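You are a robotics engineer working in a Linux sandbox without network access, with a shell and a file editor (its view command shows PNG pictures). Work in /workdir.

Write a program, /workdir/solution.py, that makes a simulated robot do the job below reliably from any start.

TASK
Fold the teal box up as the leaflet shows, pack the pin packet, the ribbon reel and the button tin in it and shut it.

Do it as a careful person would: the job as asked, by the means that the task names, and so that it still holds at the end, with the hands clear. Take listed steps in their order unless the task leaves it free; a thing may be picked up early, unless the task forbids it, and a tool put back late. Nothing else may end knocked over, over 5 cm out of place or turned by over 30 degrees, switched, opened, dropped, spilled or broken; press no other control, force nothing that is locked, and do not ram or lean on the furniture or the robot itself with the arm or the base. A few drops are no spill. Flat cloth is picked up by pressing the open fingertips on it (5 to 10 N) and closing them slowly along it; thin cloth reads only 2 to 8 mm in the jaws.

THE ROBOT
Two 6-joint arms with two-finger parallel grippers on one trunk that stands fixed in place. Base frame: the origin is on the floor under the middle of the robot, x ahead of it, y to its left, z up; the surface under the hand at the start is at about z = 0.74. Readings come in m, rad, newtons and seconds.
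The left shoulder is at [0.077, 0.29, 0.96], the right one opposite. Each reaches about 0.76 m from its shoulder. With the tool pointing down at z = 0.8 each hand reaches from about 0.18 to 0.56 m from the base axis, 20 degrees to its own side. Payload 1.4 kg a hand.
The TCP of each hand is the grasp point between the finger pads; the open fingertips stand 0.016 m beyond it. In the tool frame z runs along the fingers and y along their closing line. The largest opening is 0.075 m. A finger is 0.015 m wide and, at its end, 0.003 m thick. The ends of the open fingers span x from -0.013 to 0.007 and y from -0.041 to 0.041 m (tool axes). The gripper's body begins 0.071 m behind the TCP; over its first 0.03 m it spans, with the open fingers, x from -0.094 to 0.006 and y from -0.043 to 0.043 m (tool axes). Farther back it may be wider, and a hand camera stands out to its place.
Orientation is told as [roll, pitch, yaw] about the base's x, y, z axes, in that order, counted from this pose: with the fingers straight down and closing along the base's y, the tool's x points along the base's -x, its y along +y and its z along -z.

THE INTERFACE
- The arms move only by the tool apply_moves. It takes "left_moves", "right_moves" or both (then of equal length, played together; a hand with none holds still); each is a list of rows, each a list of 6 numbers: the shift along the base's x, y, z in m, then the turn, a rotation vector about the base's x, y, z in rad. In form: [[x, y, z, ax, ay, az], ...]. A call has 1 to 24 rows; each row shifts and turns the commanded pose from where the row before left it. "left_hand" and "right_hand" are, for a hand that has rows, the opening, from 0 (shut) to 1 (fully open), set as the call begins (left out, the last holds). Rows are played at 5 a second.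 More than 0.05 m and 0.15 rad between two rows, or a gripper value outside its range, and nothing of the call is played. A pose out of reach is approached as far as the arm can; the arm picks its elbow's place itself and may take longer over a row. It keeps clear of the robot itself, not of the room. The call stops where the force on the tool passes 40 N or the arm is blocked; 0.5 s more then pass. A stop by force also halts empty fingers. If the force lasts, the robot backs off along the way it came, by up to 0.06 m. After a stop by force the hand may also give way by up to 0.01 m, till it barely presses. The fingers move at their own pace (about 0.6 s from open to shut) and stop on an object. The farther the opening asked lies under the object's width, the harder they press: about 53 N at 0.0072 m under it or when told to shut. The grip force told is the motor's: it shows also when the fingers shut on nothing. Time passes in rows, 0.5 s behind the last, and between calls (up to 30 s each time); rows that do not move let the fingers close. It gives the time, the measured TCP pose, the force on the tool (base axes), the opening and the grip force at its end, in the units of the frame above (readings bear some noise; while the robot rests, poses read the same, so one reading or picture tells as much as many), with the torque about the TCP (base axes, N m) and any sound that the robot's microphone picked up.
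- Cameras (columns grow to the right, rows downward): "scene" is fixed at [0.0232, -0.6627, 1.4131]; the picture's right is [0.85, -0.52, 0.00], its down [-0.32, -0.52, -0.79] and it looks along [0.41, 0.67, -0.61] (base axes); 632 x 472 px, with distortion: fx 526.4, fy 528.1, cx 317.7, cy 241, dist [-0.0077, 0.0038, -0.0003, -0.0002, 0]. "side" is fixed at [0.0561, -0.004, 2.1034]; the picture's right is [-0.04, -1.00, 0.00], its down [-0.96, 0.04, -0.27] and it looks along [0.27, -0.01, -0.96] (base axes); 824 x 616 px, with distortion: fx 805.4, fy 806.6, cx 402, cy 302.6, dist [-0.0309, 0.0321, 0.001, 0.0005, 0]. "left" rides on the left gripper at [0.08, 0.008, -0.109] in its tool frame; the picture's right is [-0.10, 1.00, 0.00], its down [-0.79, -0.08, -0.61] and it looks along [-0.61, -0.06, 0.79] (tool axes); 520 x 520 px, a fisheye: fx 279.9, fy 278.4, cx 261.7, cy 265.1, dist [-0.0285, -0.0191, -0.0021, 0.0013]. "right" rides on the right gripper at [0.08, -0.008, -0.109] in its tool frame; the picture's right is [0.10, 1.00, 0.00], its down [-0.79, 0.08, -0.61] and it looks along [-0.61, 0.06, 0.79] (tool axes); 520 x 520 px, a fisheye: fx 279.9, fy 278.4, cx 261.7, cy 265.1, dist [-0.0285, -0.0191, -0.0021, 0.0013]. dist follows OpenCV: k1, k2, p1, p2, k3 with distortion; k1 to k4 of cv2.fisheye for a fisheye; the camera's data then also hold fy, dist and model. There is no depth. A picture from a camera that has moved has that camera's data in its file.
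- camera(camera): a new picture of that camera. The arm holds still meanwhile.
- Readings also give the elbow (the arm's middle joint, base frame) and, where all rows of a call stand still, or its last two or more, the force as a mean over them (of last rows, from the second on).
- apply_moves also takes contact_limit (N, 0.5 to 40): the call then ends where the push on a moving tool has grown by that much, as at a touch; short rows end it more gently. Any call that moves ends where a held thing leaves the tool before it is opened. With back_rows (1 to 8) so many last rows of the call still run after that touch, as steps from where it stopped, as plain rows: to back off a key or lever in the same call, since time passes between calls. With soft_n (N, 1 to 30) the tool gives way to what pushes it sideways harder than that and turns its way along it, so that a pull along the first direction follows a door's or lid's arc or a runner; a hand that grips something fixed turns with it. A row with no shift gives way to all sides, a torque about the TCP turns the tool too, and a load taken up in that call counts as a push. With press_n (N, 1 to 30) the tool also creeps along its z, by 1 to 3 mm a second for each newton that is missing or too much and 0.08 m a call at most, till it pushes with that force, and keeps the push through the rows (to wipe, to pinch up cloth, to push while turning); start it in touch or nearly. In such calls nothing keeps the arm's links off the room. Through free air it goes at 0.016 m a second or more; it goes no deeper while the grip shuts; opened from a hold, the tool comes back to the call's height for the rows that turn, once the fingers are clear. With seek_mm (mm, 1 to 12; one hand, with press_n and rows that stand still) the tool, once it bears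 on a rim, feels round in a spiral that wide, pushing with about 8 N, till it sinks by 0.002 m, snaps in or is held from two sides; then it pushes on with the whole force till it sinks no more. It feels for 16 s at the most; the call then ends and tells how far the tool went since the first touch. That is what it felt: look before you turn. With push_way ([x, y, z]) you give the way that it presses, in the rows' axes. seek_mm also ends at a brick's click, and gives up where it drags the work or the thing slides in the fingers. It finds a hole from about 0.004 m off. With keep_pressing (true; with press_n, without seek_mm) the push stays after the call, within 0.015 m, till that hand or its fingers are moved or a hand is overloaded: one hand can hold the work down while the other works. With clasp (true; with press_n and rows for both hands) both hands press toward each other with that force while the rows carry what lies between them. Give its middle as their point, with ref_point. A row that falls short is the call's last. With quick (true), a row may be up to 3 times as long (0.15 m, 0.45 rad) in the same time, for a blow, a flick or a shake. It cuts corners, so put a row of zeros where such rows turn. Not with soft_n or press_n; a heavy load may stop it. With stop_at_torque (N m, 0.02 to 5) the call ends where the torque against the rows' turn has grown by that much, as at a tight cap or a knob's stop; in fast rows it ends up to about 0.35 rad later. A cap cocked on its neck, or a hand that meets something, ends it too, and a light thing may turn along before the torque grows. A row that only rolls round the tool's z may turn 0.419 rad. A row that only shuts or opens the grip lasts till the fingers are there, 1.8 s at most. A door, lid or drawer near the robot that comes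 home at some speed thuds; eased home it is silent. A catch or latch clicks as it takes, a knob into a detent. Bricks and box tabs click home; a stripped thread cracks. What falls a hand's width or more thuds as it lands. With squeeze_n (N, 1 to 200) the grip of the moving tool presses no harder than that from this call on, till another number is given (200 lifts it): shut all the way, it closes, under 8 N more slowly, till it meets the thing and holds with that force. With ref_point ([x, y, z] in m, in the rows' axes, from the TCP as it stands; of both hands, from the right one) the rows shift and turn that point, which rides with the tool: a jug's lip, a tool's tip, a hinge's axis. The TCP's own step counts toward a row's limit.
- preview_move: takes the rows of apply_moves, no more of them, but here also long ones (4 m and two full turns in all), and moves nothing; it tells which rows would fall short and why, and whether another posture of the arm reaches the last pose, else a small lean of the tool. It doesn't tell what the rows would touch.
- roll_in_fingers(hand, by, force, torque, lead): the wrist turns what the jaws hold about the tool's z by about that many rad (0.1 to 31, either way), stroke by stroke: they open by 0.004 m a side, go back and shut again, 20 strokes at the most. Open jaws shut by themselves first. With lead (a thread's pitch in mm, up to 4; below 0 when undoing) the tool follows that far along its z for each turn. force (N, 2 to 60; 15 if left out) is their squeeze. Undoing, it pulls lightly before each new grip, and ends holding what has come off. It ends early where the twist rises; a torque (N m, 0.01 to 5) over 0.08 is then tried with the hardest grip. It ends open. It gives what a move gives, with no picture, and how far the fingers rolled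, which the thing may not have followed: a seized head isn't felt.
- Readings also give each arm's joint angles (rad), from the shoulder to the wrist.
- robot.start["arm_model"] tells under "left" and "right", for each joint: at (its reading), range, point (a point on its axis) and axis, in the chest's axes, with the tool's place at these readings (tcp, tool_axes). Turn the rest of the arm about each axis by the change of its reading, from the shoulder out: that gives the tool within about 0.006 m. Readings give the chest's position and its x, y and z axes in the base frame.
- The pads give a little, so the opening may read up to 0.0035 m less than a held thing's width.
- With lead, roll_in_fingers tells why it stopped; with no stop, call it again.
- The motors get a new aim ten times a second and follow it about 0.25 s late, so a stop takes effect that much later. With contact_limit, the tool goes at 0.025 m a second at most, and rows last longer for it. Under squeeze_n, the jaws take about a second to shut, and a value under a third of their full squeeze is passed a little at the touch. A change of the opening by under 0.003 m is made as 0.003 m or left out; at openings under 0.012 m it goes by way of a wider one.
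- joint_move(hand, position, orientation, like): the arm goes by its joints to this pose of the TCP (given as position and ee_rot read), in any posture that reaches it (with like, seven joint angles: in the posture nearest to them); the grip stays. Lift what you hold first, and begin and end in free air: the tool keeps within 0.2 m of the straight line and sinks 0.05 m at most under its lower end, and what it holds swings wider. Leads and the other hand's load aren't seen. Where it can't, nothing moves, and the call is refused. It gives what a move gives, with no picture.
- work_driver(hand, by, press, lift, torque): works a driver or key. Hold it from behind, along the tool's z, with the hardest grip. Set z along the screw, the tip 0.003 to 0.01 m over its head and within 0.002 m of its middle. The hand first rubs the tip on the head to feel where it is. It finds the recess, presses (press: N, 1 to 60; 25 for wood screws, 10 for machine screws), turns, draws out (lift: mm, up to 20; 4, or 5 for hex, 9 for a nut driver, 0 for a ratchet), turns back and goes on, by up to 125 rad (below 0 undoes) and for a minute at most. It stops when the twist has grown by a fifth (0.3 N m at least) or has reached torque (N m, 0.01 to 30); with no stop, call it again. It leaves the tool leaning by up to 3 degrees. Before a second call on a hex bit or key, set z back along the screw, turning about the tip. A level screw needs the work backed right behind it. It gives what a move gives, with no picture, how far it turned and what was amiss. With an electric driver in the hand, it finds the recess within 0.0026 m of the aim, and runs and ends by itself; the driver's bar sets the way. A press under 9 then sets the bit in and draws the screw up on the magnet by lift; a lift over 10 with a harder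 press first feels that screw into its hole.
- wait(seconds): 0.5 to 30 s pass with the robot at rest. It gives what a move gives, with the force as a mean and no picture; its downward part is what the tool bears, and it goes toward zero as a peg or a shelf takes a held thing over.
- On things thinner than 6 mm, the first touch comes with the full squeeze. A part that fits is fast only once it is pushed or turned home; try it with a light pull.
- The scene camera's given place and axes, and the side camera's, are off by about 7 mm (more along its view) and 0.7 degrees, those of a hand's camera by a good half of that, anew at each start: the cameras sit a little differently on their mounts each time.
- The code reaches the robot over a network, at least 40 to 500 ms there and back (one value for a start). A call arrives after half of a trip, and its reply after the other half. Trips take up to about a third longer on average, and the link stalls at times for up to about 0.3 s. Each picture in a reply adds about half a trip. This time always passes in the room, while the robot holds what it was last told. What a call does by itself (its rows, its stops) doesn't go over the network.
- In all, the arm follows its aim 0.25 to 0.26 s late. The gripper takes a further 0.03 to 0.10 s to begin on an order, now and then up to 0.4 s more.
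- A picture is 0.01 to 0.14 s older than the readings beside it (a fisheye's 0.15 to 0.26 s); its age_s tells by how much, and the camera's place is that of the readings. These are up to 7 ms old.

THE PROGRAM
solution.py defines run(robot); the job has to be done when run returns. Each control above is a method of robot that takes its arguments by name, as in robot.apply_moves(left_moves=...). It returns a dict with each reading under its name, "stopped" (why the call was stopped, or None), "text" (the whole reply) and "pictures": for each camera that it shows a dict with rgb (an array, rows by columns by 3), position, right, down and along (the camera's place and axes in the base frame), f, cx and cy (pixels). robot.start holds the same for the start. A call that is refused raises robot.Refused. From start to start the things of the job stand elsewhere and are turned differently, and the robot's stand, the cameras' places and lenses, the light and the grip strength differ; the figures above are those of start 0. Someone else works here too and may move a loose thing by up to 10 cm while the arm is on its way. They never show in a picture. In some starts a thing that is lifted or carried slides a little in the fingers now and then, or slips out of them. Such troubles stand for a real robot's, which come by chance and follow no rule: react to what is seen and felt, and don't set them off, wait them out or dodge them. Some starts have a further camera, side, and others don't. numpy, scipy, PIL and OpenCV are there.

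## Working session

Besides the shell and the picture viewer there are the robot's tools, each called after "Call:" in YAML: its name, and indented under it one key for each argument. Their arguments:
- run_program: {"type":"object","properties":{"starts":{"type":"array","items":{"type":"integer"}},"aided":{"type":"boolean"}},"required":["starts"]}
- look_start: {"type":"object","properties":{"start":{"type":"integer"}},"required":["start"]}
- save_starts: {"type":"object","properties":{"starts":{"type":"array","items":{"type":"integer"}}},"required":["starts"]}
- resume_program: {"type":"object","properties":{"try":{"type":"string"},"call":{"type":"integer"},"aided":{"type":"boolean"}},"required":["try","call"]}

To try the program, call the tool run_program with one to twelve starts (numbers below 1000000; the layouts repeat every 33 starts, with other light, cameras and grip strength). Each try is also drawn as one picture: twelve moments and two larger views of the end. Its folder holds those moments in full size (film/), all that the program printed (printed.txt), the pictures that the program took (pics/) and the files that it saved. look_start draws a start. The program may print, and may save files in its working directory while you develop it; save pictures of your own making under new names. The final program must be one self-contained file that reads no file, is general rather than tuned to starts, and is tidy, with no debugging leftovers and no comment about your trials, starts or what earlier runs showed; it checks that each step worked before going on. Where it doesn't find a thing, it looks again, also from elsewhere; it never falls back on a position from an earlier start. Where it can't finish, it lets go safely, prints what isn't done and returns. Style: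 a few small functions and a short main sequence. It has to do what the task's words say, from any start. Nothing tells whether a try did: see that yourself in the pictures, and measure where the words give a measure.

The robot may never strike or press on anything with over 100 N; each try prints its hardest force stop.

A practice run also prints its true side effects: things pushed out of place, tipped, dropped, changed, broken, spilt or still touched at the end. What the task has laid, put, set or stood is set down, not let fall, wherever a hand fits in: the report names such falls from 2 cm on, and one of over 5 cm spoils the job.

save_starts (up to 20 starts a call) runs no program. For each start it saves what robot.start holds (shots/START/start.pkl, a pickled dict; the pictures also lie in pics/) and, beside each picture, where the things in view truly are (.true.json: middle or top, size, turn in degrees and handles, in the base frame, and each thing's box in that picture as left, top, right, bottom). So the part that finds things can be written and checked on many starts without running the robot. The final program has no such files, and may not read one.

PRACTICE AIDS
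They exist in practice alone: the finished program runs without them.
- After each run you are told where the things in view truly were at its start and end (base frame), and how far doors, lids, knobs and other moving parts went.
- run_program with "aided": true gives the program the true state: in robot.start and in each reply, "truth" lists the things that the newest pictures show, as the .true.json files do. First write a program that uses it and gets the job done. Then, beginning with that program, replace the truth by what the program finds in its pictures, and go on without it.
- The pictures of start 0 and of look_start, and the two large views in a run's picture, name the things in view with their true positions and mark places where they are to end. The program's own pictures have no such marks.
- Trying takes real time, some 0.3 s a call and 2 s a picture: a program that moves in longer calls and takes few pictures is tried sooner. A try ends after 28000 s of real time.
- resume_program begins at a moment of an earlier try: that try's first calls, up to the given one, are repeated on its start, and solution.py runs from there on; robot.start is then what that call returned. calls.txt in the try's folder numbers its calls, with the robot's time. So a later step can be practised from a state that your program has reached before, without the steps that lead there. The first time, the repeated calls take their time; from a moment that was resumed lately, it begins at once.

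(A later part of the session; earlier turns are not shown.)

View /workdir/view/a.png

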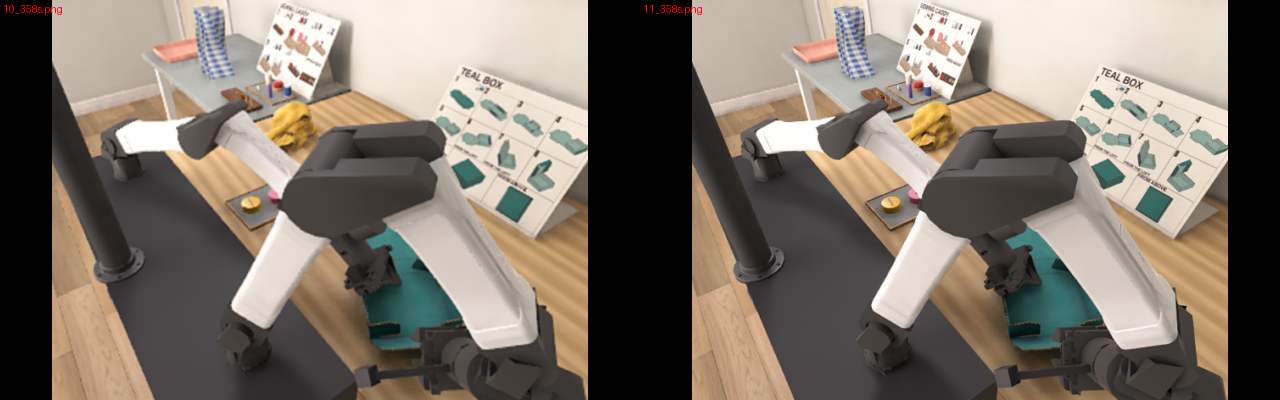

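```bash
cd /workdir; ls; cat solution.py; wc -l src/*.py dev/*.py
```

```text
dev
old
pics
runs
shots
solution.py
src
start0
view
import sys;sys.path.insert(0,'/workdir/dev')
from ops import *
def run(robot):
    rig,k=again(robot,29,'held')
    box=k['box'];h='right';arm=rig.arms[h];L=rig.arms['left'];B=box.frame()
    def G(f,t,Fa,Fn,s):
        b=box.bent({'front':f,'rim':t/2});P=b.panels()['front']
        return pushing(grip(b,'inner',t/2,37*s,23,s),-Fa*P[:3,1]+Fn*P[:3,2])
    s=scoop2(rig,box,'inner',lambda s:G(27,6,0,0,s)[0])
    def seg(*w):
        w=np.array(w,float);return [G(*p,s) for a,b in zip(w,w[1:]) for p in np.linspace(a,b,5)[1:]]
    rig.move(h,*seg((27,6,2,1),(40,0,5,3)),speed=15,rest=1);tell(rig,'f40',h,B)
    rig.move(h,*seg((40,0,5,3),(92,0,4,3)),speed=22,rest=1);tell(rig,'front',h,B)
    rig.move(h,*seg((92,0,4,3),(50,0,1,0)),speed=22,rest=1);shut(rig,h,30);rig.move(h,back(arm.goal(),50));tell(rig,'free',h,B)
    box=tbox(rig,box,{'front':46});B=box.frame();mark(rig,'front',box=box)
    rig.move('left',up(L.goal(),60));slim_hold(rig,box,(0,52),42,flip=-1);tell(rig,'held','left',B)
    gap=34;a=box.angles['front'];c0=(-76.6,1.35);c1=(-76.6,44.5)
    def S(c,r,th,lam,F,sg): p,nv=polar(c,r,th);return sweeper(B,*(p-2.7*nv),lam,gap,sg,F*nv)
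    def path(sg): return [[S(c0,75,a-25,0,0,sg)]+[S(c0,75,t,0,2,sg) for t in np.linspace(a,90,4)],
        [S(c1,32,t,(t-90)/90*22,5.5,sg) for t in (90,105,120,135)],[S(c1,32,t,(t-90)/90*22,5.5,sg) for t in (150,165,180)],
        [sweeper(B,-46,36,18,gap,sg,(-1,-7))],[sweeper(B,-46,18,5,gap,sg,(-2,-4))]]
    sg=max((1,-1),key=lambda s:room(arm,sum(path(s),[])));w=path(sg)
    rig.swing(h,up(w[0][0][0],70),gap=gap);mark(rig,'sweep',box=box,sg=sg)
    for i,st in enumerate(w): rig.move(h,*st,speed=10,rest=1);tell(rig,f'sweep{i}',h,B)
    look(rig,h);mark(rig,'down',box=box,sg=sg)
    T=B@hand_at(np.array([0,-73.2,16]),-Z,Y*sg)
    rig.move(h,pushing(T,-4*Z),gap=0,speed=6,rest=4);tell(rig,'shut',h,B)
    shut(rig,h,40);rig.move(h,up(T,70));tell(rig,'free',h,B);look(rig,h);mark(rig,'rolled',box=tbox(rig,box))
   65 src/a_base.py
  191 src/b_arm.py
   81 src/c_cam.py
  183 src/d_box.py
   23 dev/avg.py
   47 dev/avg2.py
   15 dev/cam.py
   28 dev/dry.py
   62 dev/fing.py
   70 dev/flatfit.py
   19 dev/fr.py
   31 dev/geo.py
   40 dev/kin.py
   17 dev/kp.py
   80 dev/lib.py
   97 dev/ops.py
   15 dev/plan.py
   22 dev/reach.py
   14 dev/sheet.py
   11 dev/summ.py
   10 dev/t1.py
   20 dev/trays.py
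 1141 total
```

```bash
cd /workdir; cat src/a_base.py src/b_arm.py
```

```text
import cv2
import numpy as np
from scipy.ndimage import map_coordinates
from scipy.optimize import least_squares
from scipy.spatial.transform import Rotation

# Lengths are in mm, hinge angles in degrees, joint angles in rad, poses are 4 x 4 matrices.
HANDS = ("left", "right")
TABLE = 740.0
X, Y, Z = np.eye(3)
DOWN = np.diag([-1.0, 1.0, -1.0])


class Trouble(Exception):
    """A step that could not be done."""


# ---------------------------------------------------------------- geometry

def turn(vector):
    return cv2.Rodrigues(np.asarray(vector, float))[0]


def turn_of(rotation):
    return Rotation.from_matrix(rotation).as_rotvec()


def spin(axis, degrees):
    return turn(np.asarray(axis, float) * np.radians(degrees))


def pose(position=(0, 0, 0), rotation=np.eye(3)):
    out = np.eye(4)
    out[:3, :3], out[:3, 3] = rotation, position
    return out


def about(point, rotation):
    return pose(point - rotation @ point, rotation)


def inverse(frame):
    return pose(-frame[:3, :3].T @ frame[:3, 3], frame[:3, :3].T)


def carry(frame, points):
    return np.asarray(points, float) @ frame[:3, :3].T + frame[:3, 3]


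def unit(vector):
    return np.asarray(vector, float) / np.maximum(np.linalg.norm(vector, axis=-1, keepdims=True), 1e-9)


def between(a, b, share):
    return pose(a[:3, 3] + share * (b[:3, 3] - a[:3, 3]),
                turn(share * turn_of(b[:3, :3] @ a[:3, :3].T)) @ a[:3, :3])


def step_between(a, b):
    return np.r_[b[:3, 3] - a[:3, 3], turn_of(b[:3, :3] @ a[:3, :3].T)]


def nudged(frame, step):
    return pose(frame[:3, 3] + step[:3], turn(step[3:]) @ frame[:3, :3])


# ---------------------------------------------------------------- arms

LIMITS = np.array([[-2.5, -1.536, 0.035, -1.536, -1.536, -2.059], [2.5, 2.059, 3.054, 1.536, 1.536, 2.059]])
AXES = np.array([Z, Y, Y, Y, X, Z])
LINKS = np.array([(20, 0, 0), (0, 0, 264), (-60, 0, 245), (0, 0, 74), (0, 0, 0), (44, 0, 166.3)])
STIFFNESS = 1000 * np.array([80.0, 80, 80, 10, 10, 10])   # N mm / rad
FRICTION = np.array([7.0, 21, 16, 15, 16, 15]) / 1000     # rad that a joint trails its command
OPEN = 75.0
TIP = np.array([0, 0, 16.0])
# Balls (x, y, z, radius) round a hand, in its tool frame.
HAND_BALLS = np.array([(x, y, -78, 27) for x in (-18, -70) for y in (-38, 0, 38)] + [
    (-44, 0, -125, 40), (-44, 0, -170, 42), (35, 0, -118, 22), (80, 0, -118, 28), (-24, 0, -40, 30), (-8, 0, -12, 15)])


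def pushing(tool, force, at=TIP, torque=(0, 0, 0)):
    """A stop of a route where the tool's point at pushes with a force."""
    return tool, np.r_[force, np.cross(tool[:3, :3] @ at, force) + torque]


def hand_at(point, along, closing, at=TIP):
    """The tool pose that has its point at there, with the fingers along one way and closing along another."""
    z = unit(along)
    y = unit(closing - z * (z @ closing))
    rotation = np.c_[np.cross(y, z), y, z]
    return pose(point - rotation @ at, rotation)


class Arm:
    """Kinematics of one arm, with what is known of its friction and of its reading's error."""

    def __init__(self, name, start):
        self.name = name
        self.base = 1000 * np.array(start["chest position"]) + (60, 300 if name == "left" else -300, 0)
        self.error, self.mount = np.zeros(6), None
        self.read(start)
        self.begin_at(self.joints)

    def begin_at(self, joints):
        self.aim, self.sent, self.command = joints.copy(), joints.copy(), self.forward(joints)
        self.way, self.load, self.trail = np.zeros(6), np.zeros(6), np.array([FRICTION, -FRICTION])

    def read(self, reply):
        rotation = Rotation.from_euler("xyz", reply[self.name + "_ee_rot"]).as_matrix() @ DOWN
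        self.joints = self.solve(pose(1000 * np.array(reply[self.name + "_position"]), rotation))[0]
        self.gap = 1000 * reply[self.name + "_finger_gap"]
        self.force = np.array(reply[self.name + "_wrist_force"])

    def chain(self, joints):
        """The point and the axis of each joint, and the tool's pose."""
        points, axes, rotation = [self.base], [], np.eye(3)
        for axis, link, angle in zip(AXES, LINKS, joints):
            axes.append(rotation @ axis)
            rotation = rotation @ turn(axis * angle)
            points.append(points[-1] + rotation @ link)
        return np.array(points[:-1]), np.array(axes), pose(points[-1], rotation)

    def forward(self, joints):
        return self.chain(joints)[2]

    def solve(self, tool):
        """Joint angles for a tool pose, and how far (rad) they keep from their limits."""
        x, y, z = carry(tool, -LINKS[5]) - self.base
        swivel = np.arctan2(y, x)
        wrist = turn(-swivel * Z) @ tool[:3, :3]
        pitch = np.arctan2(wrist[0, 2], wrist[2, 2]) % (2 * np.pi)
        out, up = np.hypot(x, y) - LINKS[0, 0] - LINKS[3, 2] * np.sin(pitch), z - LINKS[3, 2] * np.cos(pitch)
        upper, fore = np.linalg.norm(LINKS[1:3], axis=1)
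        stretch = (out ** 2 + up ** 2 - upper ** 2 - fore ** 2) / (2 * upper * fore)
        bend = np.arccos(np.clip(stretch, -1, 1))
        shoulder = np.arctan2(out, up) - np.arctan2(fore * np.sin(bend), upper + fore * np.cos(bend))
        elbow = bend - np.arctan2(LINKS[2, 0], LINKS[2, 2])
        joints = np.array([swivel, shoulder, elbow, pitch - shoulder - elbow,
                           -np.arcsin(np.clip(wrist[1, 2], -1, 1)), np.arctan2(wrist[1, 0], wrist[1, 1])])
        return joints, min((joints - LIMITS[0]).min(), (LIMITS[1] - joints).min(), 2 * (0.98 - stretch))

    def balls(self, joints):
        points, _, tool = self.chain(joints)
        return np.r_[np.c_[carry(tool, HAND_BALLS[:, :3]), HAND_BALLS[:, 3]],
                     np.c_[np.linspace(points[2], points[3], 6), [42] * 6]]

    def where(self):
        return self.forward(self.joints + self.error)

    def goal(self):
        return self.forward(self.aim + self.error)

    def row(self, target, load):
        """The row that brings the tool to a true pose, where it exerts load (force, torque about the TCP)."""
        true, room = self.solve(target)
        if room < -0.02:
            raise Trouble(f"the {self.name} hand cannot reach {target[:3, 3].round()}")
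        aim = true - self.error
        self.way = np.clip(self.way + (aim - self.aim) / 0.001, -1, 1)
        self.aim, self.load = aim, load
        points, axes, _ = self.chain(true)
        torque = np.cross(axes, target[:3, 3] - points) @ load[:3] + axes @ load[3:]
        lead = np.where(self.way > 0, self.trail[0], self.trail[1]) * np.abs(self.way)
        self.sent = np.clip(aim + lead + torque / STIFFNESS, LIMITS[0] + 0.01, LIMITS[1] - 0.01)
        command = self.forward(self.sent)
        step, self.command = step_between(self.command, command), command
        return step * [0.001, 0.001, 0.001, 1, 1, 1]

    def learn_friction(self, before):
        moved = self.joints - before
        for side, ran in enumerate([(moved > 0.004) & (self.way > 0.99), (moved < -0.004) & (self.way < -0.99)]):
            change = np.clip(self.sent - self.joints - self.trail[side], -0.008, 0.008)
            self.trail[side] += 0.4 * change * ran

    def line(self, stops, speed=15.0):
        """Rows along straight lines through stops, each a pose or a (pose, load); speed is in mm a row."""
        here, load, path = self.goal(), self.load, []
        for stop in stops:
            target, push = stop if isinstance(stop, tuple) else (stop, np.zeros(6))
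            step = step_between(here, target)
            count = 1 + int(max(np.linalg.norm(step[:3]), 150 * np.linalg.norm(step[3:]),
                                3 * np.linalg.norm((push - load)[:3])) / speed)
            path += [(between(here, target, k / count), load + (push - load) * k / count)
                     for k in range(1, count + 1)]
            here, load = target, push
        return path

    def swing(self, target):
        """Rows through free air that turn each joint evenly, and never sink under the lower end."""
        first, last = self.aim + self.error, self.solve(target)[0]
        floor = min(self.goal()[2, 3], target[2, 3])
        count = 2 + int(max(np.abs(last - first).max() / 0.13, np.linalg.norm((target - self.goal())[:3, 3]) / 40))
        tools = [self.forward(joints) for joints in np.linspace(first, last, count)[1:]]
        raised = [pose(max(0, floor - tool[2, 3]) * Z) @ tool for tool in tools]
        return [(high if self.solve(high)[1] > 0 else tool, np.zeros(6)) for tool, high in zip(tools, raised)]


def clearance(these, those):
    return (np.linalg.norm(these[:, None, :3] - those[:, :3], axis=-1) - these[:, 3:] - those[:, 3]).min()


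class Rig:
    """Both arms and the cameras."""

    def __init__(self, robot):
        self.robot = robot
        self.arms = {name: Arm(name, robot.start) for name in HANDS}
        self.heard = ""

    def take_in(self, reply):
        self.reply = reply
        for arm in self.arms.values():
            arm.read(reply)

    def play(self, paths, gaps=None, rest=0, free=False, **options):
        """Run lists of (pose, load), one a row, on one or both hands."""
        count = max(len(path) for path in paths.values())
        before = {name: self.arms[name].joints for name in paths}
        rows = []
        for index in range(count):
            steps = {name: self.arms[name].row(*path[min(index, len(path) - 1)]) for name, path in paths.items()}
            parts = 1 + int(max(max(np.linalg.norm(s[:3]) / 0.048, np.linalg.norm(s[3:]) / 0.145)
                                for s in steps.values()))
            rows += [{name: (step / parts).tolist() for name, step in steps.items()}] * parts
        rows += [{name: [0.0] * 6 for name in paths}] * rest
        options.update({name + "_hand": gap / OPEN for name, gap in (gaps or {}).items()})
        for first in range(0, len(rows), 24):
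            moves = {name + "_moves": [row[name] for row in rows[first:first + 24]] for name in paths}
            self.take_in(self.robot.apply_moves(**moves, **options))
            if self.reply["stopped"]:
                raise Trouble("a move was stopped: " + str(self.reply["stopped"]))
        if free:
            for name in paths:
                self.arms[name].learn_friction(before[name])

    def move(self, name, *stops, speed=15.0, gap=None, **options):
        self.play({name: self.arms[name].line(stops, speed)}, None if gap is None else {name: gap}, **options)

    def swing(self, name, target, gap=None):
        self.play({name: self.arms[name].swing(target)}, None if gap is None else {name: gap}, rest=1, free=True)

    def settle(self, name, target=None, within=1.0, tries=3):
        """Creep to a pose in free air till the readings agree with it."""
        arm = self.arms[name]
        target = arm.goal() if target is None else target
        for _ in range(tries):
            off = step_between(arm.where(), target)
            if np.linalg.norm(off[:3]) < within and np.linalg.norm(off[3:]) < 0.02:
                return
            short, arm.aim = arm.sent - arm.joints, arm.joints.copy()
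            for side, stuck in enumerate([short > arm.trail[0], short < arm.trail[1]]):
                arm.trail[side] += np.clip(short - arm.trail[side], -0.008, 0.008) * stuck
            self.move(name, target, speed=6, rest=1, free=True)

    def picture(self, camera):
        return self.robot.camera(camera=camera)["pictures"][camera]
```

```bash
cd /workdir; cat src/c_cam.py src/d_box.py
```

```text
# ---------------------------------------------------------------- cameras

class View:
    """A picture with its lens and the pose of its camera (x right, y down, z along the view)."""

    def __init__(self, picture):
        self.lens, self.rgb = picture, np.asarray(picture["rgb"])
        axes = np.array([picture["right"], picture["down"], picture["along"]], float).T
        self.pose = pose(1000 * np.array(picture["position"]), turn(turn_of(axes)))
        self.colour = cv2.GaussianBlur(self.rgb.astype(np.float32), (0, 0), 0.6)
        red, green, blue = np.moveaxis(self.colour, -1, 0)
        self.teal = (green + blue - 2 * red) / (red + green + blue + 30)

    def project(self, points, camera=None):
        lens, k = self.lens, self.lens["dist"]
        x, y, z = np.moveaxis(carry(inverse(self.pose if camera is None else camera), points), -1, 0)
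        if lens["model"] == "fisheye":
            radius = np.maximum(np.hypot(x, y), 1e-9)
            angle = np.arctan2(radius, z)
            scale = angle * np.polyval([k[3], k[2], k[1], k[0], 1], np.minimum(angle ** 2, 2.5)) / radius
            u, v = x * scale, y * scale
        else:
            a, b = x / np.maximum(z, 1), y / np.maximum(z, 1)
            r2 = a * a + b * b
            scale = np.polyval([k[4], k[1], k[0], 1], np.minimum(r2, 1))
            u = a * scale + 2 * k[2] * a * b + k[3] * (r2 + 2 * a * a)
            v = b * scale + 2 * k[3] * a * b + k[2] * (r2 + 2 * b * b)
        return np.stack([lens["f"] * u + lens["cx"], lens["fy"] * v + lens["cy"]], -1)

    def across(self, points, tangents, camera=None):
        """Pixels of points on an edge, and the edge's normals in the picture."""
        pixels = self.project(points, camera)
        along = unit(self.project(points + 0.5 * tangents, camera) - pixels)
        return pixels, np.c_[along[:, 1], -along[:, 0]]

    def sample(self, image, pixels):
        if image.ndim == 3:
            return np.stack([self.sample(image[..., k], pixels) for k in range(3)], -1)
        return map_coordinates(image, [pixels[..., 1], pixels[..., 0]], order=1)


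def peaks(strength, offsets):
    """Place and height of the highest peak in each row."""
    best, rows = np.clip(strength.argmax(1), 1, strength.shape[1] - 2), np.arange(len(strength))
    a, b, c = (strength[rows, best + k] for k in (-1, 0, 1))
    shift = np.clip(0.5 * (a - c) / np.minimum(a - 2 * b + c, -1e-3), -1, 1)
    return offsets[best] + shift * (offsets[1] - offsets[0]), b


def finger_edges():
    """Points and tangents of the open fingers' outline as the hand's camera sees it, in the tool frame."""
    lines = [[(6, 40.3, 15), (6, 44.7, -10)], [(6, 46.4, -15), (6, 60.8, -50)], [(6, 37.9, 15.5), (6, 39.5, 15.5)],
             [(-6.5, 37.5, 14), (-18.7, 37.5, 0)], [(-18.7, 37.5, 0), (-34.8, 37.5, -25)]]
    points, tangents = [], []
    for a, b in np.concatenate([lines, np.array(lines) * [1, -1, 1]]):
        count = 3 + int(np.linalg.norm(b - a) / 2.5)
        points += list(np.linspace(a, b, count))
        tangents += [unit(b - a)] * count
    return np.array(points), np.array(tangents)


def find_mount(view, name):
    """The pose of a hand's camera in its tool frame, from the open fingers in its picture."""
    s = 1 if name == "right" else -1
    axes = np.array([[0.0975 * s, 0.9952, 0], [-0.787, 0.0771 * s, -0.6121], [-0.6092, 0.0596 * s, 0.7908]]).T
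    built, shift = pose([80, -8 * s, -109], turn(turn_of(axes))), np.zeros(6)
    points, tangents = finger_edges()
    for reach in (14, 10, 7, 5, 3, 2, 2):
        pixels, normals = view.across(points, tangents, nudged(built, shift))
        offsets = np.arange(-reach - 0.5, reach + 0.6, 0.5)
        colours = view.sample(view.colour, pixels[:, None] + normals[:, None] * offsets[:, None])
        change = colours[:, 2:] - colours[:, :-2]
        offset, height = peaks(np.linalg.norm(change - 0.7 * change.mean(-1, keepdims=True), axis=-1), offsets[1:-1])
        found, normals = pixels + normals * offset[:, None], normals * (height > 4)[:, None]
        fit = least_squares(lambda x: np.r_[((view.project(points, nudged(built, x)) - found) * normals).sum(1),
                                            x[:3] / 4, x[3:] / 0.005],
                            shift, loss="soft_l1", f_scale=0.5, x_scale=[1, 1, 1, 0.01, 0.01, 0.01])
        shift = fit.x
    return nudged(built, shift), np.mean(np.minimum(np.abs(fit.fun[:-6]), 2) + (height <= 4))


# ---------------------------------------------------------------- the box

# The box's frame: the origin is under the middle of its bottom, y runs toward the lid, z up.
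CARD = 2.7


def both_ways(half):
    return half + [(-x, y) for x, y in reversed(half)]


def blank_panels():
    """For each panel of the flat blank: its parent, a point of its crease, the way away from it, its outline."""
    panels = {
        "bottom": (None, (0, 0), (0, 1), both_ways([(81.5, -76.6), (81.5, 76.6)])),
        "front": ("bottom", (0, -76.6), (0, -1), both_ways([(82.6, -119.7), (82.6, -76.6)])),
        "rim": ("front", (0, -119.7), (0, -1), both_ways([(78.6, -126.4), (78.8, -119.7)])),
        "inner": ("rim", (0, -126.4), (0, -1), both_ways([(27, -166.3), (29, -169), (61, -169), (63, -166.3),
                                                          (75.7, -166.3), (78.6, -126.4)])),
        "back": ("bottom", (0, 76.6), (0, 1), both_ways([(81.5, 76.6), (81.5, 119.7)])),
        "lid": ("back", (0, 119.7), (0, 1), both_ways([(77.1, 119.7), (77.1, 262.7)])),
        "flap": ("lid", (0, 262.7), (0, 1), both_ways([(72.7, 262.7), (60.5, 298.5)])),
    }
    for side, s in (("left", -1), ("right", 1)):
        for name, parent, (x, y), (dx, dy), outline in [
            ("side", "bottom", (81.5, 0), (1, 0), [(81.5, -73.2), (124.6, -73.2), (124.6, 73.2), (81.5, 73.2)]),
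            ("front ear", side + " side", (103.5, -73.2), (0, -1),
             [(84.7, -73.2), (84.7, -127.3), (112, -127.3), (122.6, -107), (122.6, -73.2)]),
            ("back ear", side + " side", (103.5, 73.2), (0, 1),
             [(84.7, 73.2), (122.6, 73.2), (122.6, 104), (112.5, 124.5), (84.7, 124.5)]),
            ("wing", "lid", (77.1, 191.2), (1, 0),
             [(77.1, 126), (86.5, 130), (97, 140), (104, 150), (112, 166.5), (112, 244), (77.1, 257.5)]),
        ]:
            panels[f"{side} {name}"] = (parent, (s * x, y), (s * dx, dy), [(s * u, v) for u, v in outline[::s]])
    return panels


PANELS = blank_panels()
HINGES = list(PANELS)[1:]


def crease(name):
    """A panel's own frame in the flat blank: x along its crease, y away from it, z to its inner face."""
    _, point, away, _ = PANELS[name]
    away = np.r_[away, 0.0]
    return pose(np.r_[point, CARD / 2], np.c_[np.cross(away, Z), away, Z])


CREASES = {name: crease(name) for name in PANELS}
OUTLINES = {name: carry(inverse(CREASES[name]), np.c_[panel[3], [CARD / 2] * len(panel[3])])[:, :2]
            for name, panel in PANELS.items()}


class Box:
    """Where the box is believed to be, and how far each crease is folded."""

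    def __init__(self, place, angles=None):
        self.place = np.array(place, float)
        self.angles = dict(angles or dict.fromkeys(HINGES, 0.0))

    def frame(self):
        return pose([self.place[0], self.place[1], TABLE], spin(Z, self.place[2]))

    def bent(self, angles):
        return Box(self.place, {**self.angles, **angles})

    def panels(self):
        frames = {"bottom": self.frame() @ CREASES["bottom"]}
        for name in HINGES:
            parent = PANELS[name][0]
            frames[name] = (frames[parent] @ inverse(CREASES[parent]) @ CREASES[name]
                            @ pose(rotation=spin(X, self.angles[name])))
        return frames

    def hinge(self, name):
        """The frame that a panel has when its own crease is flat."""
        return self.bent({name: 0.0}).panels()[name]


def inside(outline, points, margin=0.0):
    """Which points lie in the hull of an outline, widened by margin."""
    hull = cv2.convexHull(outline.astype(np.float32))[:, 0].astype(float)
    along = unit(np.roll(hull, -1, 0) - hull)
    out = np.c_[along[:, 1], -along[:, 0]]
    return (points @ out.T - (hull * out).sum(1)).max(-1) < margin


def first_hit(frames, eye, points):
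    """How far along the ray from eye to each point (1 is at the point) the box is first met."""
    nearest = np.full(len(points), np.inf)
    for name, frame in frames.items():
        start, ends = carry(inverse(frame), eye), carry(inverse(frame), points)
        for face in (-CARD / 2, CARD / 2):
            share = (face - start[2]) / (ends[:, 2] - start[2] + 1e-9)
            hit = (share > 0) & inside(OUTLINES[name], start[:2] + share[:, None] * (ends - start)[:, :2])
            nearest = np.where(hit, np.minimum(nearest, share), nearest)
    return nearest


def rim_points(name, spacing=4.0):
    """Points round a panel's outline with the outward normals there, in its own frame."""
    outline, points, normals = OUTLINES[name], [], []
    for a, b in zip(outline, np.roll(outline, -1, 0)):
        length = np.linalg.norm(b - a)
        if length > 6:
            along, count = (b - a) / length, int(length / spacing)
            points += [a + along * (1.5 + (length - 3) * (k + 0.5) / count) for k in range(count)]
            normals += [(along[1], -along[0])] * count
    return np.pad(points, ((0, 0), (0, 1))), np.pad(normals, ((0, 0), (0, 1)))


RIMS = {name: rim_points(name) for name in PANELS}


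def box_edges(box, view, camera):
    """The box's visible edges: panel, place in it, pixel, outward normal, and whether no card lies behind."""
    frames, eye, parts = box.panels(), camera[:3, 3], []
    for index, (name, frame) in enumerate(frames.items()):
        points, out = RIMS[name]
        seen_from = carry(inverse(frame), eye)
        facing = np.where(((seen_from - points) * out).sum(1) > 0, -1, 1)
        local = points + np.outer(facing * np.sign(seen_from[2]) * CARD / 2, Z)
        world, along = carry(frame, local), np.cross(Z, out) @ frame[:3, :3].T
        aside = unit(np.cross(along, world - eye))
        aside *= np.sign((aside * (world - carry(frame, points - out))).sum(1))[:, None]
        parts.append((np.full(len(points), index), local, world, along, aside))
    panel, local, world, along, aside = (np.concatenate(column) for column in zip(*parts))
    distance = np.linalg.norm(world - eye, axis=1)
    beyond = world + aside * (2.5 * distance / view.lens["f"])[:, None]
    behind = np.minimum(first_hit(frames, eye, beyond), first_hit(frames, eye, (world + beyond) / 2))
    pixels, normals = view.across(world, along, camera)
    normals *= np.sign(((view.project(beyond, camera) - pixels) * normals).sum(1))[:, None]
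    keep = ((behind - 1) * distance > 6) & ((first_hit(frames, eye, world - 0.3 * aside) - 1) * distance > -6)
    keep &= (pixels > 3).all(1) & (pixels < np.array(view.rgb.shape[1::-1]) - 4).all(1)
    return panel[keep], local[keep], pixels[keep], normals[keep], np.isinf(behind[keep])


def match_outline(box, view, camera, reach):
    """Pair points of the box's outline with the nearest edge between card and table in the picture."""
    panel, local, pixels, normals, clear = box_edges(box, view, camera)
    panel, local, pixels, normals = panel[clear], local[clear], pixels[clear], normals[clear]
    offsets = np.arange(-reach - 3, reach + 3.1, 0.5)
    line = pixels[:, None] + normals[:, None] * offsets[:, None]
    teal, red = view.sample(view.teal, line), view.sample(view.colour[..., 0], line)
    rise = red[:, 7:-5] - red[:, 5:-7]
    border = (teal[:, :-12] > 0.12) & (teal[:, 12:] < -0.08)
    offset, height = peaks(rise * border, offsets[6:-6])
    good = height > 3
    return panel[good], local[good], (pixels + normals * offset[:, None])[good], normals[good]


def fit_box(box, view, camera_at, camera_spread, place_spread, hinge_spread, reaches=(20, 12, 7, 4, 3, 2)):
    """Fit the camera's error, the box's place and some of its hinges to a picture; spreads are the priors."""
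    spread = np.r_[camera_spread, place_spread, list(hinge_spread.values())]
    count = len(camera_spread)

    def state(x):
        x = x * spread
        angles = {name: box.angles[name] + change for name, change in zip(hinge_spread, x[count + 3:])}
        return Box(box.place + x[count:count + 3], {**box.angles, **angles}), camera_at(x[:count])

    def misses(x):
        trial, camera = state(x)
        frames = np.array(list(trial.panels().values()))[panel]
        world = np.einsum("kij,kj->ki", frames[:, :3, :3], local) + frames[:, :3, 3]
        return ((view.project(world, camera) - found) * normals).sum(1)

    x, miss = np.zeros(len(spread)), np.zeros(0)
    for reach in reaches:
        trial, camera = state(x)
        panel, local, found, normals = match_outline(trial, view, camera, reach)
        miss = misses(x)
        slope = np.array([(misses(x + 1e-3 * e) - miss) / 1e-3 for e in np.eye(len(x))]).T
        step = np.zeros(len(x))
        for scale in reach * np.array([0.6, 0.4, 0.3, 0.2, 0.15, 0.15]):
            weight = 1 / (1 + ((miss + slope @ step) / scale) ** 2) ** 2 / max(0.8, scale) ** 2
            normal = slope.T @ (weight[:, None] * slope) + np.eye(len(x))
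            step = -np.linalg.solve(normal, slope.T @ (weight * miss) + x)
        x = x + step
        miss = miss + slope @ step
    doubt = np.sqrt(np.diag(np.linalg.inv(normal))) * spread
    return state(x)[0], x[:count] * spread[:count], int((np.abs(miss) < 0.7).sum()), doubt
```

```bash
cd /workdir; cat dev/lib.py dev/ops.py; cat dev/dry.py
```

```text
import glob,os
exec(compile(''.join(open(f).read() for f in sorted(glob.glob('/workdir/src/[a-x]_*.py'))),'lib','exec'))
import json,pickle
np.set_printoptions(precision=1,suppress=True,linewidth=220)
POSE={s:np.array([1000*p[0],1000*p[1],np.degrees(p[2])]) for s,p in pickle.load(open('/workdir/dev/pose.pkl','rb')).items()}
def load(f):
    c=json.load(open(f.replace('.png','.json')));c['rgb']=cv2.imread(f)[...,::-1];return c
def start(s): return pickle.load(open(f'/workdir/shots/{s}/start.pkl','rb'))
def overlay(box,view,camera,k=2):
    im=cv2.resize(view.rgb[...,::-1],None,fx=k,fy=k,interpolation=cv2.INTER_CUBIC)
    _,_,px,n,cl=box_edges(box,view,camera)
    for p,c in zip(px,cl): cv2.circle(im,tuple(int(round((v+.5)*k-.5)) for v in p),1,(0,0,255) if c else (0,255,255),-1)
    return im
NAMES={'inner wall':'inner','wall top':'rim','front wall':'front','back wall':'back','left lid wing':'left wing','right lid wing':'right wing','lid flap':'flap'}
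def truth(reply):
    T=reply.get('truth') or []
    T=T['things'] if isinstance(T,dict) else T
    a={};pl=None;oth={}
    for t in T:
        n=t['name']
        if n=='teal box': pl=np.array([1000*t['centre'][0],1000*t['centre'][1],t['yaw'],1000*t['centre'][2],t['tilt']])
        elif 'now' in t: n=n[9:];a[NAMES.get(n,n)]=t['now'];oth[NAMES.get(n,n)]=t
        else: oth[n]=t
    return pl,a,oth
SH={'front':'F','rim':'Rim','inner':'In','back':'B','lid':'Lid','flap':'Fl','left side':'LS','right side':'RS','left front ear':'LF','right front ear':'RF','left back ear':'LB','right back ear':'RB','left wing':'LW','right wing':'RW'}
def fmt(a): return ' '.join(f'{SH[n]}{a[n]:.0f}' for n in HINGES if n in a and abs(a[n])>1.5)
def tell(rig,tag,h=None,F=None):
    pl,a,_=truth(rig.reply);s=f'{tag}: t{rig.reply["t"]:.0f} {pl} {fmt(a)}'
    if h:
        arm=rig.arms[h];F=np.eye(4) if F is None else F
        s+=f' | tip {carry(inverse(F)@arm.where(),[0,0,16])} f {F[:3,:3].T@arm.force} gap {arm.gap:.1f}'
    print(s)
def hand(F,point,z,y,at=(0,0,16)):
    z=unit(z);y=unit(np.asarray(y,float)-z*(z@y));R=np.c_[np.cross(y,z),y,z]
    return F@pose(np.asarray(point,float)-R@at,R)
def calib(rig,h,box,hinges={}):
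    arm=rig.arms[h];v=View(rig.picture(h));q=arm.joints+arm.error
    b,x,n,d=fit_box(box,v,lambda x:arm.forward(q+x)@arm.mount,[0.04]*6 if not arm.error.any() else [0.008]*6,[0.01]*3,hinges)
    w=arm.where();arm.error=arm.error+x;print('calib',h,n,1000*arm.error,carry(arm.where(),[0,0,16])-carry(w,[0,0,16]))
    return b
def save(rig,name='state.pkl',**k):
    pickle.dump((rig.arms,k),open(name,'wb'))
def tbox(rig,box,guess={},place=None):
    pl,a,_=truth(rig.reply);return Box(pl[:3] if pl is not None else box.place if place is None else place,{**box.angles,**guess,**a})
RIGS=[]
def look(rig,h): rig.picture(h)
def best(arm,f):
    "flip with the easier wrist"
    c=[]
    for sg in (1,-1):
        q,m=arm.solve(f(sg),np.r_[arm.joints[:3],0,0,0] if 0 else arm.joints);c.append((m>1,abs(q[5]),sg))
    return min(c)[2]
def pinch(P,p,psi,sg):
    a=np.array([np.sin(np.radians(psi)),np.cos(np.radians(psi)),0])
    return hand(P,[p[0],p[1],0],-a,Z*sg)
import re
class Spy:
    "numbers the calls, prints odd replies"
    def __init__(s,robot,n=0): s.r=robot;s.n=n;s.start=robot.start;s.Refused=robot.Refused;s.seen=set()
    def __getattr__(s,k):
        f=getattr(s.r,k)
        def g(**a):
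            out=f(**a);s.n+=1;s.last=out
            for l in out['text'].split('\n'):
                if not re.match(r'(t|left_[\w ]+|right_[\w ]+|chest \w+|truth|taken): ',l) and k!='camera':
                    key=re.sub(r'[-\d.]+','',l)
                    if 'joints allow' in l: continue
                    if key not in s.seen or 'short' in l or 'measured' in l: print(f'[{s.n}]',l[:330])
                    s.seen.add(key)
            return out
        return g
def mark(rig,tag,**k):
    n=rig.robot.n;d={a:b for a,b in rig.__dict__.items() if a not in('robot','reply')}
    pickle.dump((d,k,n),open(f'{tag}.pkl','wb'));print(f'mark {tag}: call {n}')
def again(robot,run,tag):
    d,k,n=pickle.load(open(sorted(glob.glob(f'/workdir/runs/{run:03d}_*/{tag}.pkl'))[0],'rb'))
    rig=Rig.__new__(Rig);rig.__dict__.update(d);rig.robot=Spy(robot,n);RIGS.append(rig);return rig,k

def zof(rig,n):
    t=truth(rig.reply)[2].get(n);return None if t is None else round(1000*t['centre'][2]-741.5,1)
from lib import *
def up(T,d=80): return pose(d*Z)@T
def lean(toward,deg): return unit(np.r_[toward[:2],0])*np.sin(np.radians(deg))+Z*np.cos(np.radians(deg))
def holder(arm,p,deg=35,az=0):
    d=spin(Z,az)@unit((arm.base-p)*[1,1,0]);return hand_at(p,-lean(d,deg),np.cross(Z,d)*-1,at=(2,0,16))
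def scoop_stops(E,sg):
    c=(-5,-37.5*sg,16);F=-E[:3,0]
    def sc(x,z,lam,sig=0,gam=0):
        r=spin(Y,lam)@spin(Z,gam*sg)@spin(X,sig*sg)
        return E@hand_at(np.array([x,0,z]),r@-Z,r@-X*sg,at=c)
    P=lambda T,dn,f:pushing(T,dn*Z+f*F,c)
    return sc,[[sc(5.4,5,4.5,0,14),P(sc(5.4,0,4.5,0,14),-2,0)],[P(sc(0,0,4.5,0,14),-2,6),P(sc(-1.6,18,4.5,0,14),.5,5)],
      [P(sc(-1.6,18,4.5,30,14),.5,5),P(sc(-.6,18,4.5,30,-10),.5,5),P(sc(-.6,18,30,28,-5),.5,4),P(sc(-2.6,17,50,15),.5,3),P(sc(-15.6,14,55),.5,1)]]
def edge_frame(box,n,along):
    H=box.hinge(n);w=OUTLINES[n][:,1].max();p=carry(H,[along,w,0]);p[2]=TABLE
    return pose(p,np.c_[H[:3,1],np.cross(Z,H[:3,1]),Z])
def room(arm,stops): return min(arm.solve(s[0] if isinstance(s,tuple) else s)[1] for s in stops)
def grip(box,n,phi,along,d,sg,psi=0):
    P=box.bent({n:phi}).panels()[n];a=np.array([np.sin(np.radians(psi)),np.cos(np.radians(psi)),0])
    return P@hand_at(np.array([along,d,0]),-a,Z*sg)
def scoop(rig,h,box,n,along):
    arm=rig.arms[h];E=edge_frame(box,n,along)
    sg=max((1,-1),key=lambda s:room(arm,sum(scoop_stops(E,s)[1],[])));sc,st=scoop_stops(E,sg);print('sg',sg,room(arm,sum(st,[])))
    rig.swing(h,sc(6,60,4.5,0,14),gap=75);rig.move(h,sc(6,12,4.5,0,14),speed=8,free=True);rig.settle(h);calib(rig,h,box);rig.settle(h,sc(5.4,5,4.5,0,14))
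    for s,v in zip(st,(8,5,14)): rig.move(h,*s,speed=v);tell(rig,' scoop',h,E)
    return sg
def walk(E,s,io=8,F=6.,h=18):
    "E: frame on the edge, x outward, where the lower finger ends up"
    def tool(at,x,y,z,gam,lam,io):
        r=spin(Y,-io)@spin(Z,gam*s)@spin(X,lam*s)
        return E@hand_at(np.array([x,y*s,z]),r@-Z,r@Y,at=np.array(at)*[1,s,1])
    A=np.array([6,38.8,16.]);B=np.array([6,-37.5,19.-h]);Bt=np.array([0,-37.5,16.]);inw=-E[:3,0]
    def P(at,x,y,z,gam,lam,io,f,up=0.3): return pushing(tool(at,x,y,z,gam,lam,io),f*inw+up*Z,at*[1,s,1])
    lam=np.degrees(np.arcsin((h-3)/77))
    return dict(hover=lambda z:tool(A,7,74,z,8,-3,io),
      down=[P(A,7,74,0,8,-3,io,0,-2)],push=[P(A,0,74,0,8,-3,io,F,-2)],
      lift=[P(A,-1,74,h,8,lam,io,F)],
      over=[P(A,-1,74,h,0,lam,io,F),P(B,-1,0,h,0,lam,io,F),P(B,-1,0,h,-8,lam,io,F)],
      roll=[P(B,-1,0,h,-8,34,0,F-1)],
      yaw=[P(B,-1,0,h,g,34+g/9,0,F-2) for g in (15,40,65,90)],
      under=[P(Bt,-18,0,10,90,55,0,1)])
def boot(robot):
    rig=Rig(Spy(robot));RIGS.append(rig)
    for k in HANDS: rig.arms[k].mount=find_mount(View(robot.start['pictures'][k]),k)[0]
    return rig,Box(truth(robot.start)[0][:3])
def hold2(B,p,toward,deg):
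    "open fingers, both tips down, leaning toward (box frame)"
    d=unit(toward);return B@hand_at(np.array(p,float),-lean(d,deg),np.cross(d,Z),at=(6,0,16))
def shut(rig,h,gap=0,**o): rig.play({h:[(rig.arms[h].goal(),rig.arms[h].load)]},{h:gap},**o)
def pivot(box,n,beta): return box.panels()[n]@inverse(box.bent({n:beta}).panels()[n])
def back(T,d): return T@pose([0,0,-d])
PARK={'left':pose([250,200,960],DOWN),'right':pose([250,-400,960],DOWN)}
def easiest(arm,options): return max(options,key=lambda st:room(arm,st))
def carry_box(rig,box,goal,n,along=0,phi=88,mid=None):
    h='right';arm=rig.arms[h];pts=[box.place]+([np.array(mid)] if mid else [])+[np.array(goal,float)]
    way=[Box(p,box.angles) for a,b in zip(pts,pts[1:]) for p in np.linspace(a,b,7)]
    st=easiest(arm,[[grip(b,n,phi,along,20,sg) for b in way] for sg in (1,-1)])
    rig.swing(h,up(st[0],60),gap=40);rig.move(h,st[0],speed=12);shut(rig,h)
    rig.move(h,*[up(T,3) for T in st],st[-1],speed=25,rest=1);shut(rig,h,35);rig.move(h,up(st[-1],70))
def ear_grip(box,n,eps,sg,side=86):
    P=box.bent({PANELS[n][0]:side,n:eps}).panels()[n];s=-np.sign(P[2,0])
    return P@hand_at(np.array([3*s,42,0]),X*s,Z*sg),P[:3,0]
def fold_ear(rig,box,n,top=150,wait=0):
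    h='right';arm=rig.arms[h];a=box.angles[n]
    reach=lambda sg:next((e-5 for e in range(int(a),top+5,5) if arm.solve(ear_grip(box,n,e,sg)[0])[1]<0.05),top)
    sg=max((1,-1),key=reach);b=reach(sg);G=lambda e:ear_grip(box,n,e,sg)
    rig.swing(h,up(G(a)[0],60),gap=30);rig.move(h,G(a)[0],speed=12);shut(rig,h);g=arm.gap
    arc=lambda a,b,m:[pushing(G(e)[0],np.zeros(3),torque=m*G(e)[1]) for e in np.linspace(a,b,9)]
    rig.move(h,*arc(a,b,230),speed=25,rest=2);tell(rig,f'{n} to {b} gap {g:.1f}')
    if wait: rig.robot.wait(seconds=wait)
    rig.move(h,*arc(b,b*0.58,20),speed=25);shut(rig,h,25);rig.move(h,up(arm.goal(),60));tell(rig,' free')
    return tbox(rig,box,{n:b*0.55})
def press_on(rig,box,p,deg,F=12,h='left'):
    L=rig.arms[h];w=carry(box.frame(),[p[0],p[1],3]);d=unit((L.base-w)*[1,1,0]);T=hold2(np.eye(4),w,d,deg)
    rig.swing(h,up(T,70),gap=75);rig.move(h,T,pushing(T,-F*Z,(6,0,16)),speed=12)
def leave(rig,h='left'):
    L=rig.arms[h];rig.move(h,up(back(L.goal(),30),50));rig.swing(h,PARK[h])
def scoop2(rig,box,n,T,mid=0,cal=True):
    h='right';arm=rig.arms[h]
    def opt(s): return walk(edge_frame(box,n,mid+37*s),s)
    s=max((1,-1),key=lambda s:room(arm,sum([v for k,v in opt(s).items() if k!='hover'],[])));w=opt(s)
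    rig.swing(h,w['hover'](70),gap=75);rig.move(h,w['hover'](12),free=True,speed=12);rig.settle(h)
    if cal: calib(rig,h,box)
    rig.settle(h,w['hover'](5))
    for k,v in ((('down','push'),7),(('lift','over'),6),(('roll','yaw','under'),14)):
        rig.move(h,*sum([w[j] for j in k],[]),speed=v);tell(rig,' '+k[-1])
    rig.move(h,T(s),gap=12,speed=12);shut(rig,h);tell(rig,f'scooped s{s}',h,box.frame())
    return s
def slim_hold(rig,box,p,deg,F=12,h='left',flip=1):
    L=rig.arms[h];w=carry(box.frame(),[p[0],p[1],3]);d=unit((L.base-w)*[1,1,0]);T=hand_at(w,-lean(d,deg),d*flip)
    rig.swing(h,up(T,80),gap=0);rig.move(h,T,pushing(T,-F*Z),speed=12)

def sweeper(B,y,z,lam,gap,sg,f=(0,0)):
    "tip of the inner finger at y,z of the box; lam leans the wrist to the front"
    r=spin(X,lam);at=np.array([0,(gap/2+1.3)*sg,16.]);T=B@hand_at(np.array([0,y,z]),r@-Z,r@Y*sg,at=at)
    return pushing(T,B[:3,:3]@np.r_[0,f],at)
def polar(c,r,th): return np.array(c)+r*np.array([-np.cos(np.radians(th)),np.sin(np.radians(th))]),np.array([np.sin(np.radians(th)),np.cos(np.radians(th))])
"dry run of solution.py with a robot that just follows: python3 dev/dry.py [start]"
import sys,os,runpy;sys.path.insert(0,'/workdir/dev')
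os.environ['DRY']='1'
from lib import *
import lib
class Fake:
    Refused=RuntimeError
    def __init__(s,n):
        s.start=start(n);s.start['truth']=json.load(open(glob.glob(f'/workdir/shots/{n}/**/*side.true.json',recursive=True)[0]));s.t=0;s.rig=None
    def reply(s):
        out={'t':s.t,'stopped':None,'text':'','truth':[]}
        for h,a in lib.RIGS[-1].arms.items():
            T=a.forward(a.aim);out[h+'_position']=T[:3,3]/1000;out[h+'_ee_rot']=Rotation.from_matrix(T[:3,:3]@DOWN).as_euler('xyz')
            out[h+'_finger_gap']=0.0027;out[h+'_wrist_force']=out[h+'_torque']=np.zeros(3)
        return out
    def apply_moves(s,**k):
        s.t+=0.2*len(k.get('left_moves') or k['right_moves'])+1;return s.reply()
    def wait(s,seconds): s.t+=seconds;return s.reply()
row=Arm.row;low=[9,999,999]
def spyrow(a,T,load):
    q,r=a.solve(T);o=[b for b in lib.RIGS[-1].arms.values() if b is not a][0];B=a.balls(q)
    new=[r,clearance(B,o.balls(o.aim)),(B[:10,2]-B[:10,3]).min()-TABLE];low[:]=np.minimum(low,new)
    if r<-0.02: print('   JOINTS',a.name,(100*q).round(),r)
    return row(a,T,load)
Arm.row=spyrow
def dtell(rig,tag,*a): print(f'{tag}: t{rig.reply["t"]:.0f} room {low[0]:.2f} arms {low[1]:.0f} table {low[2]:.0f}');low[:]=[9,999,999]
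lib.tell=dtell;lib.calib=lambda rig,h,box,hinges={}:box;lib.mark=lambda *a,**k:None;lib.look=lambda *a,**k:None
os.chdir('/tmp');runpy.run_path('/workdir/solution.py')['run'](Fake(int(sys.argv[1]) if len(sys.argv)>1 else 26))
```

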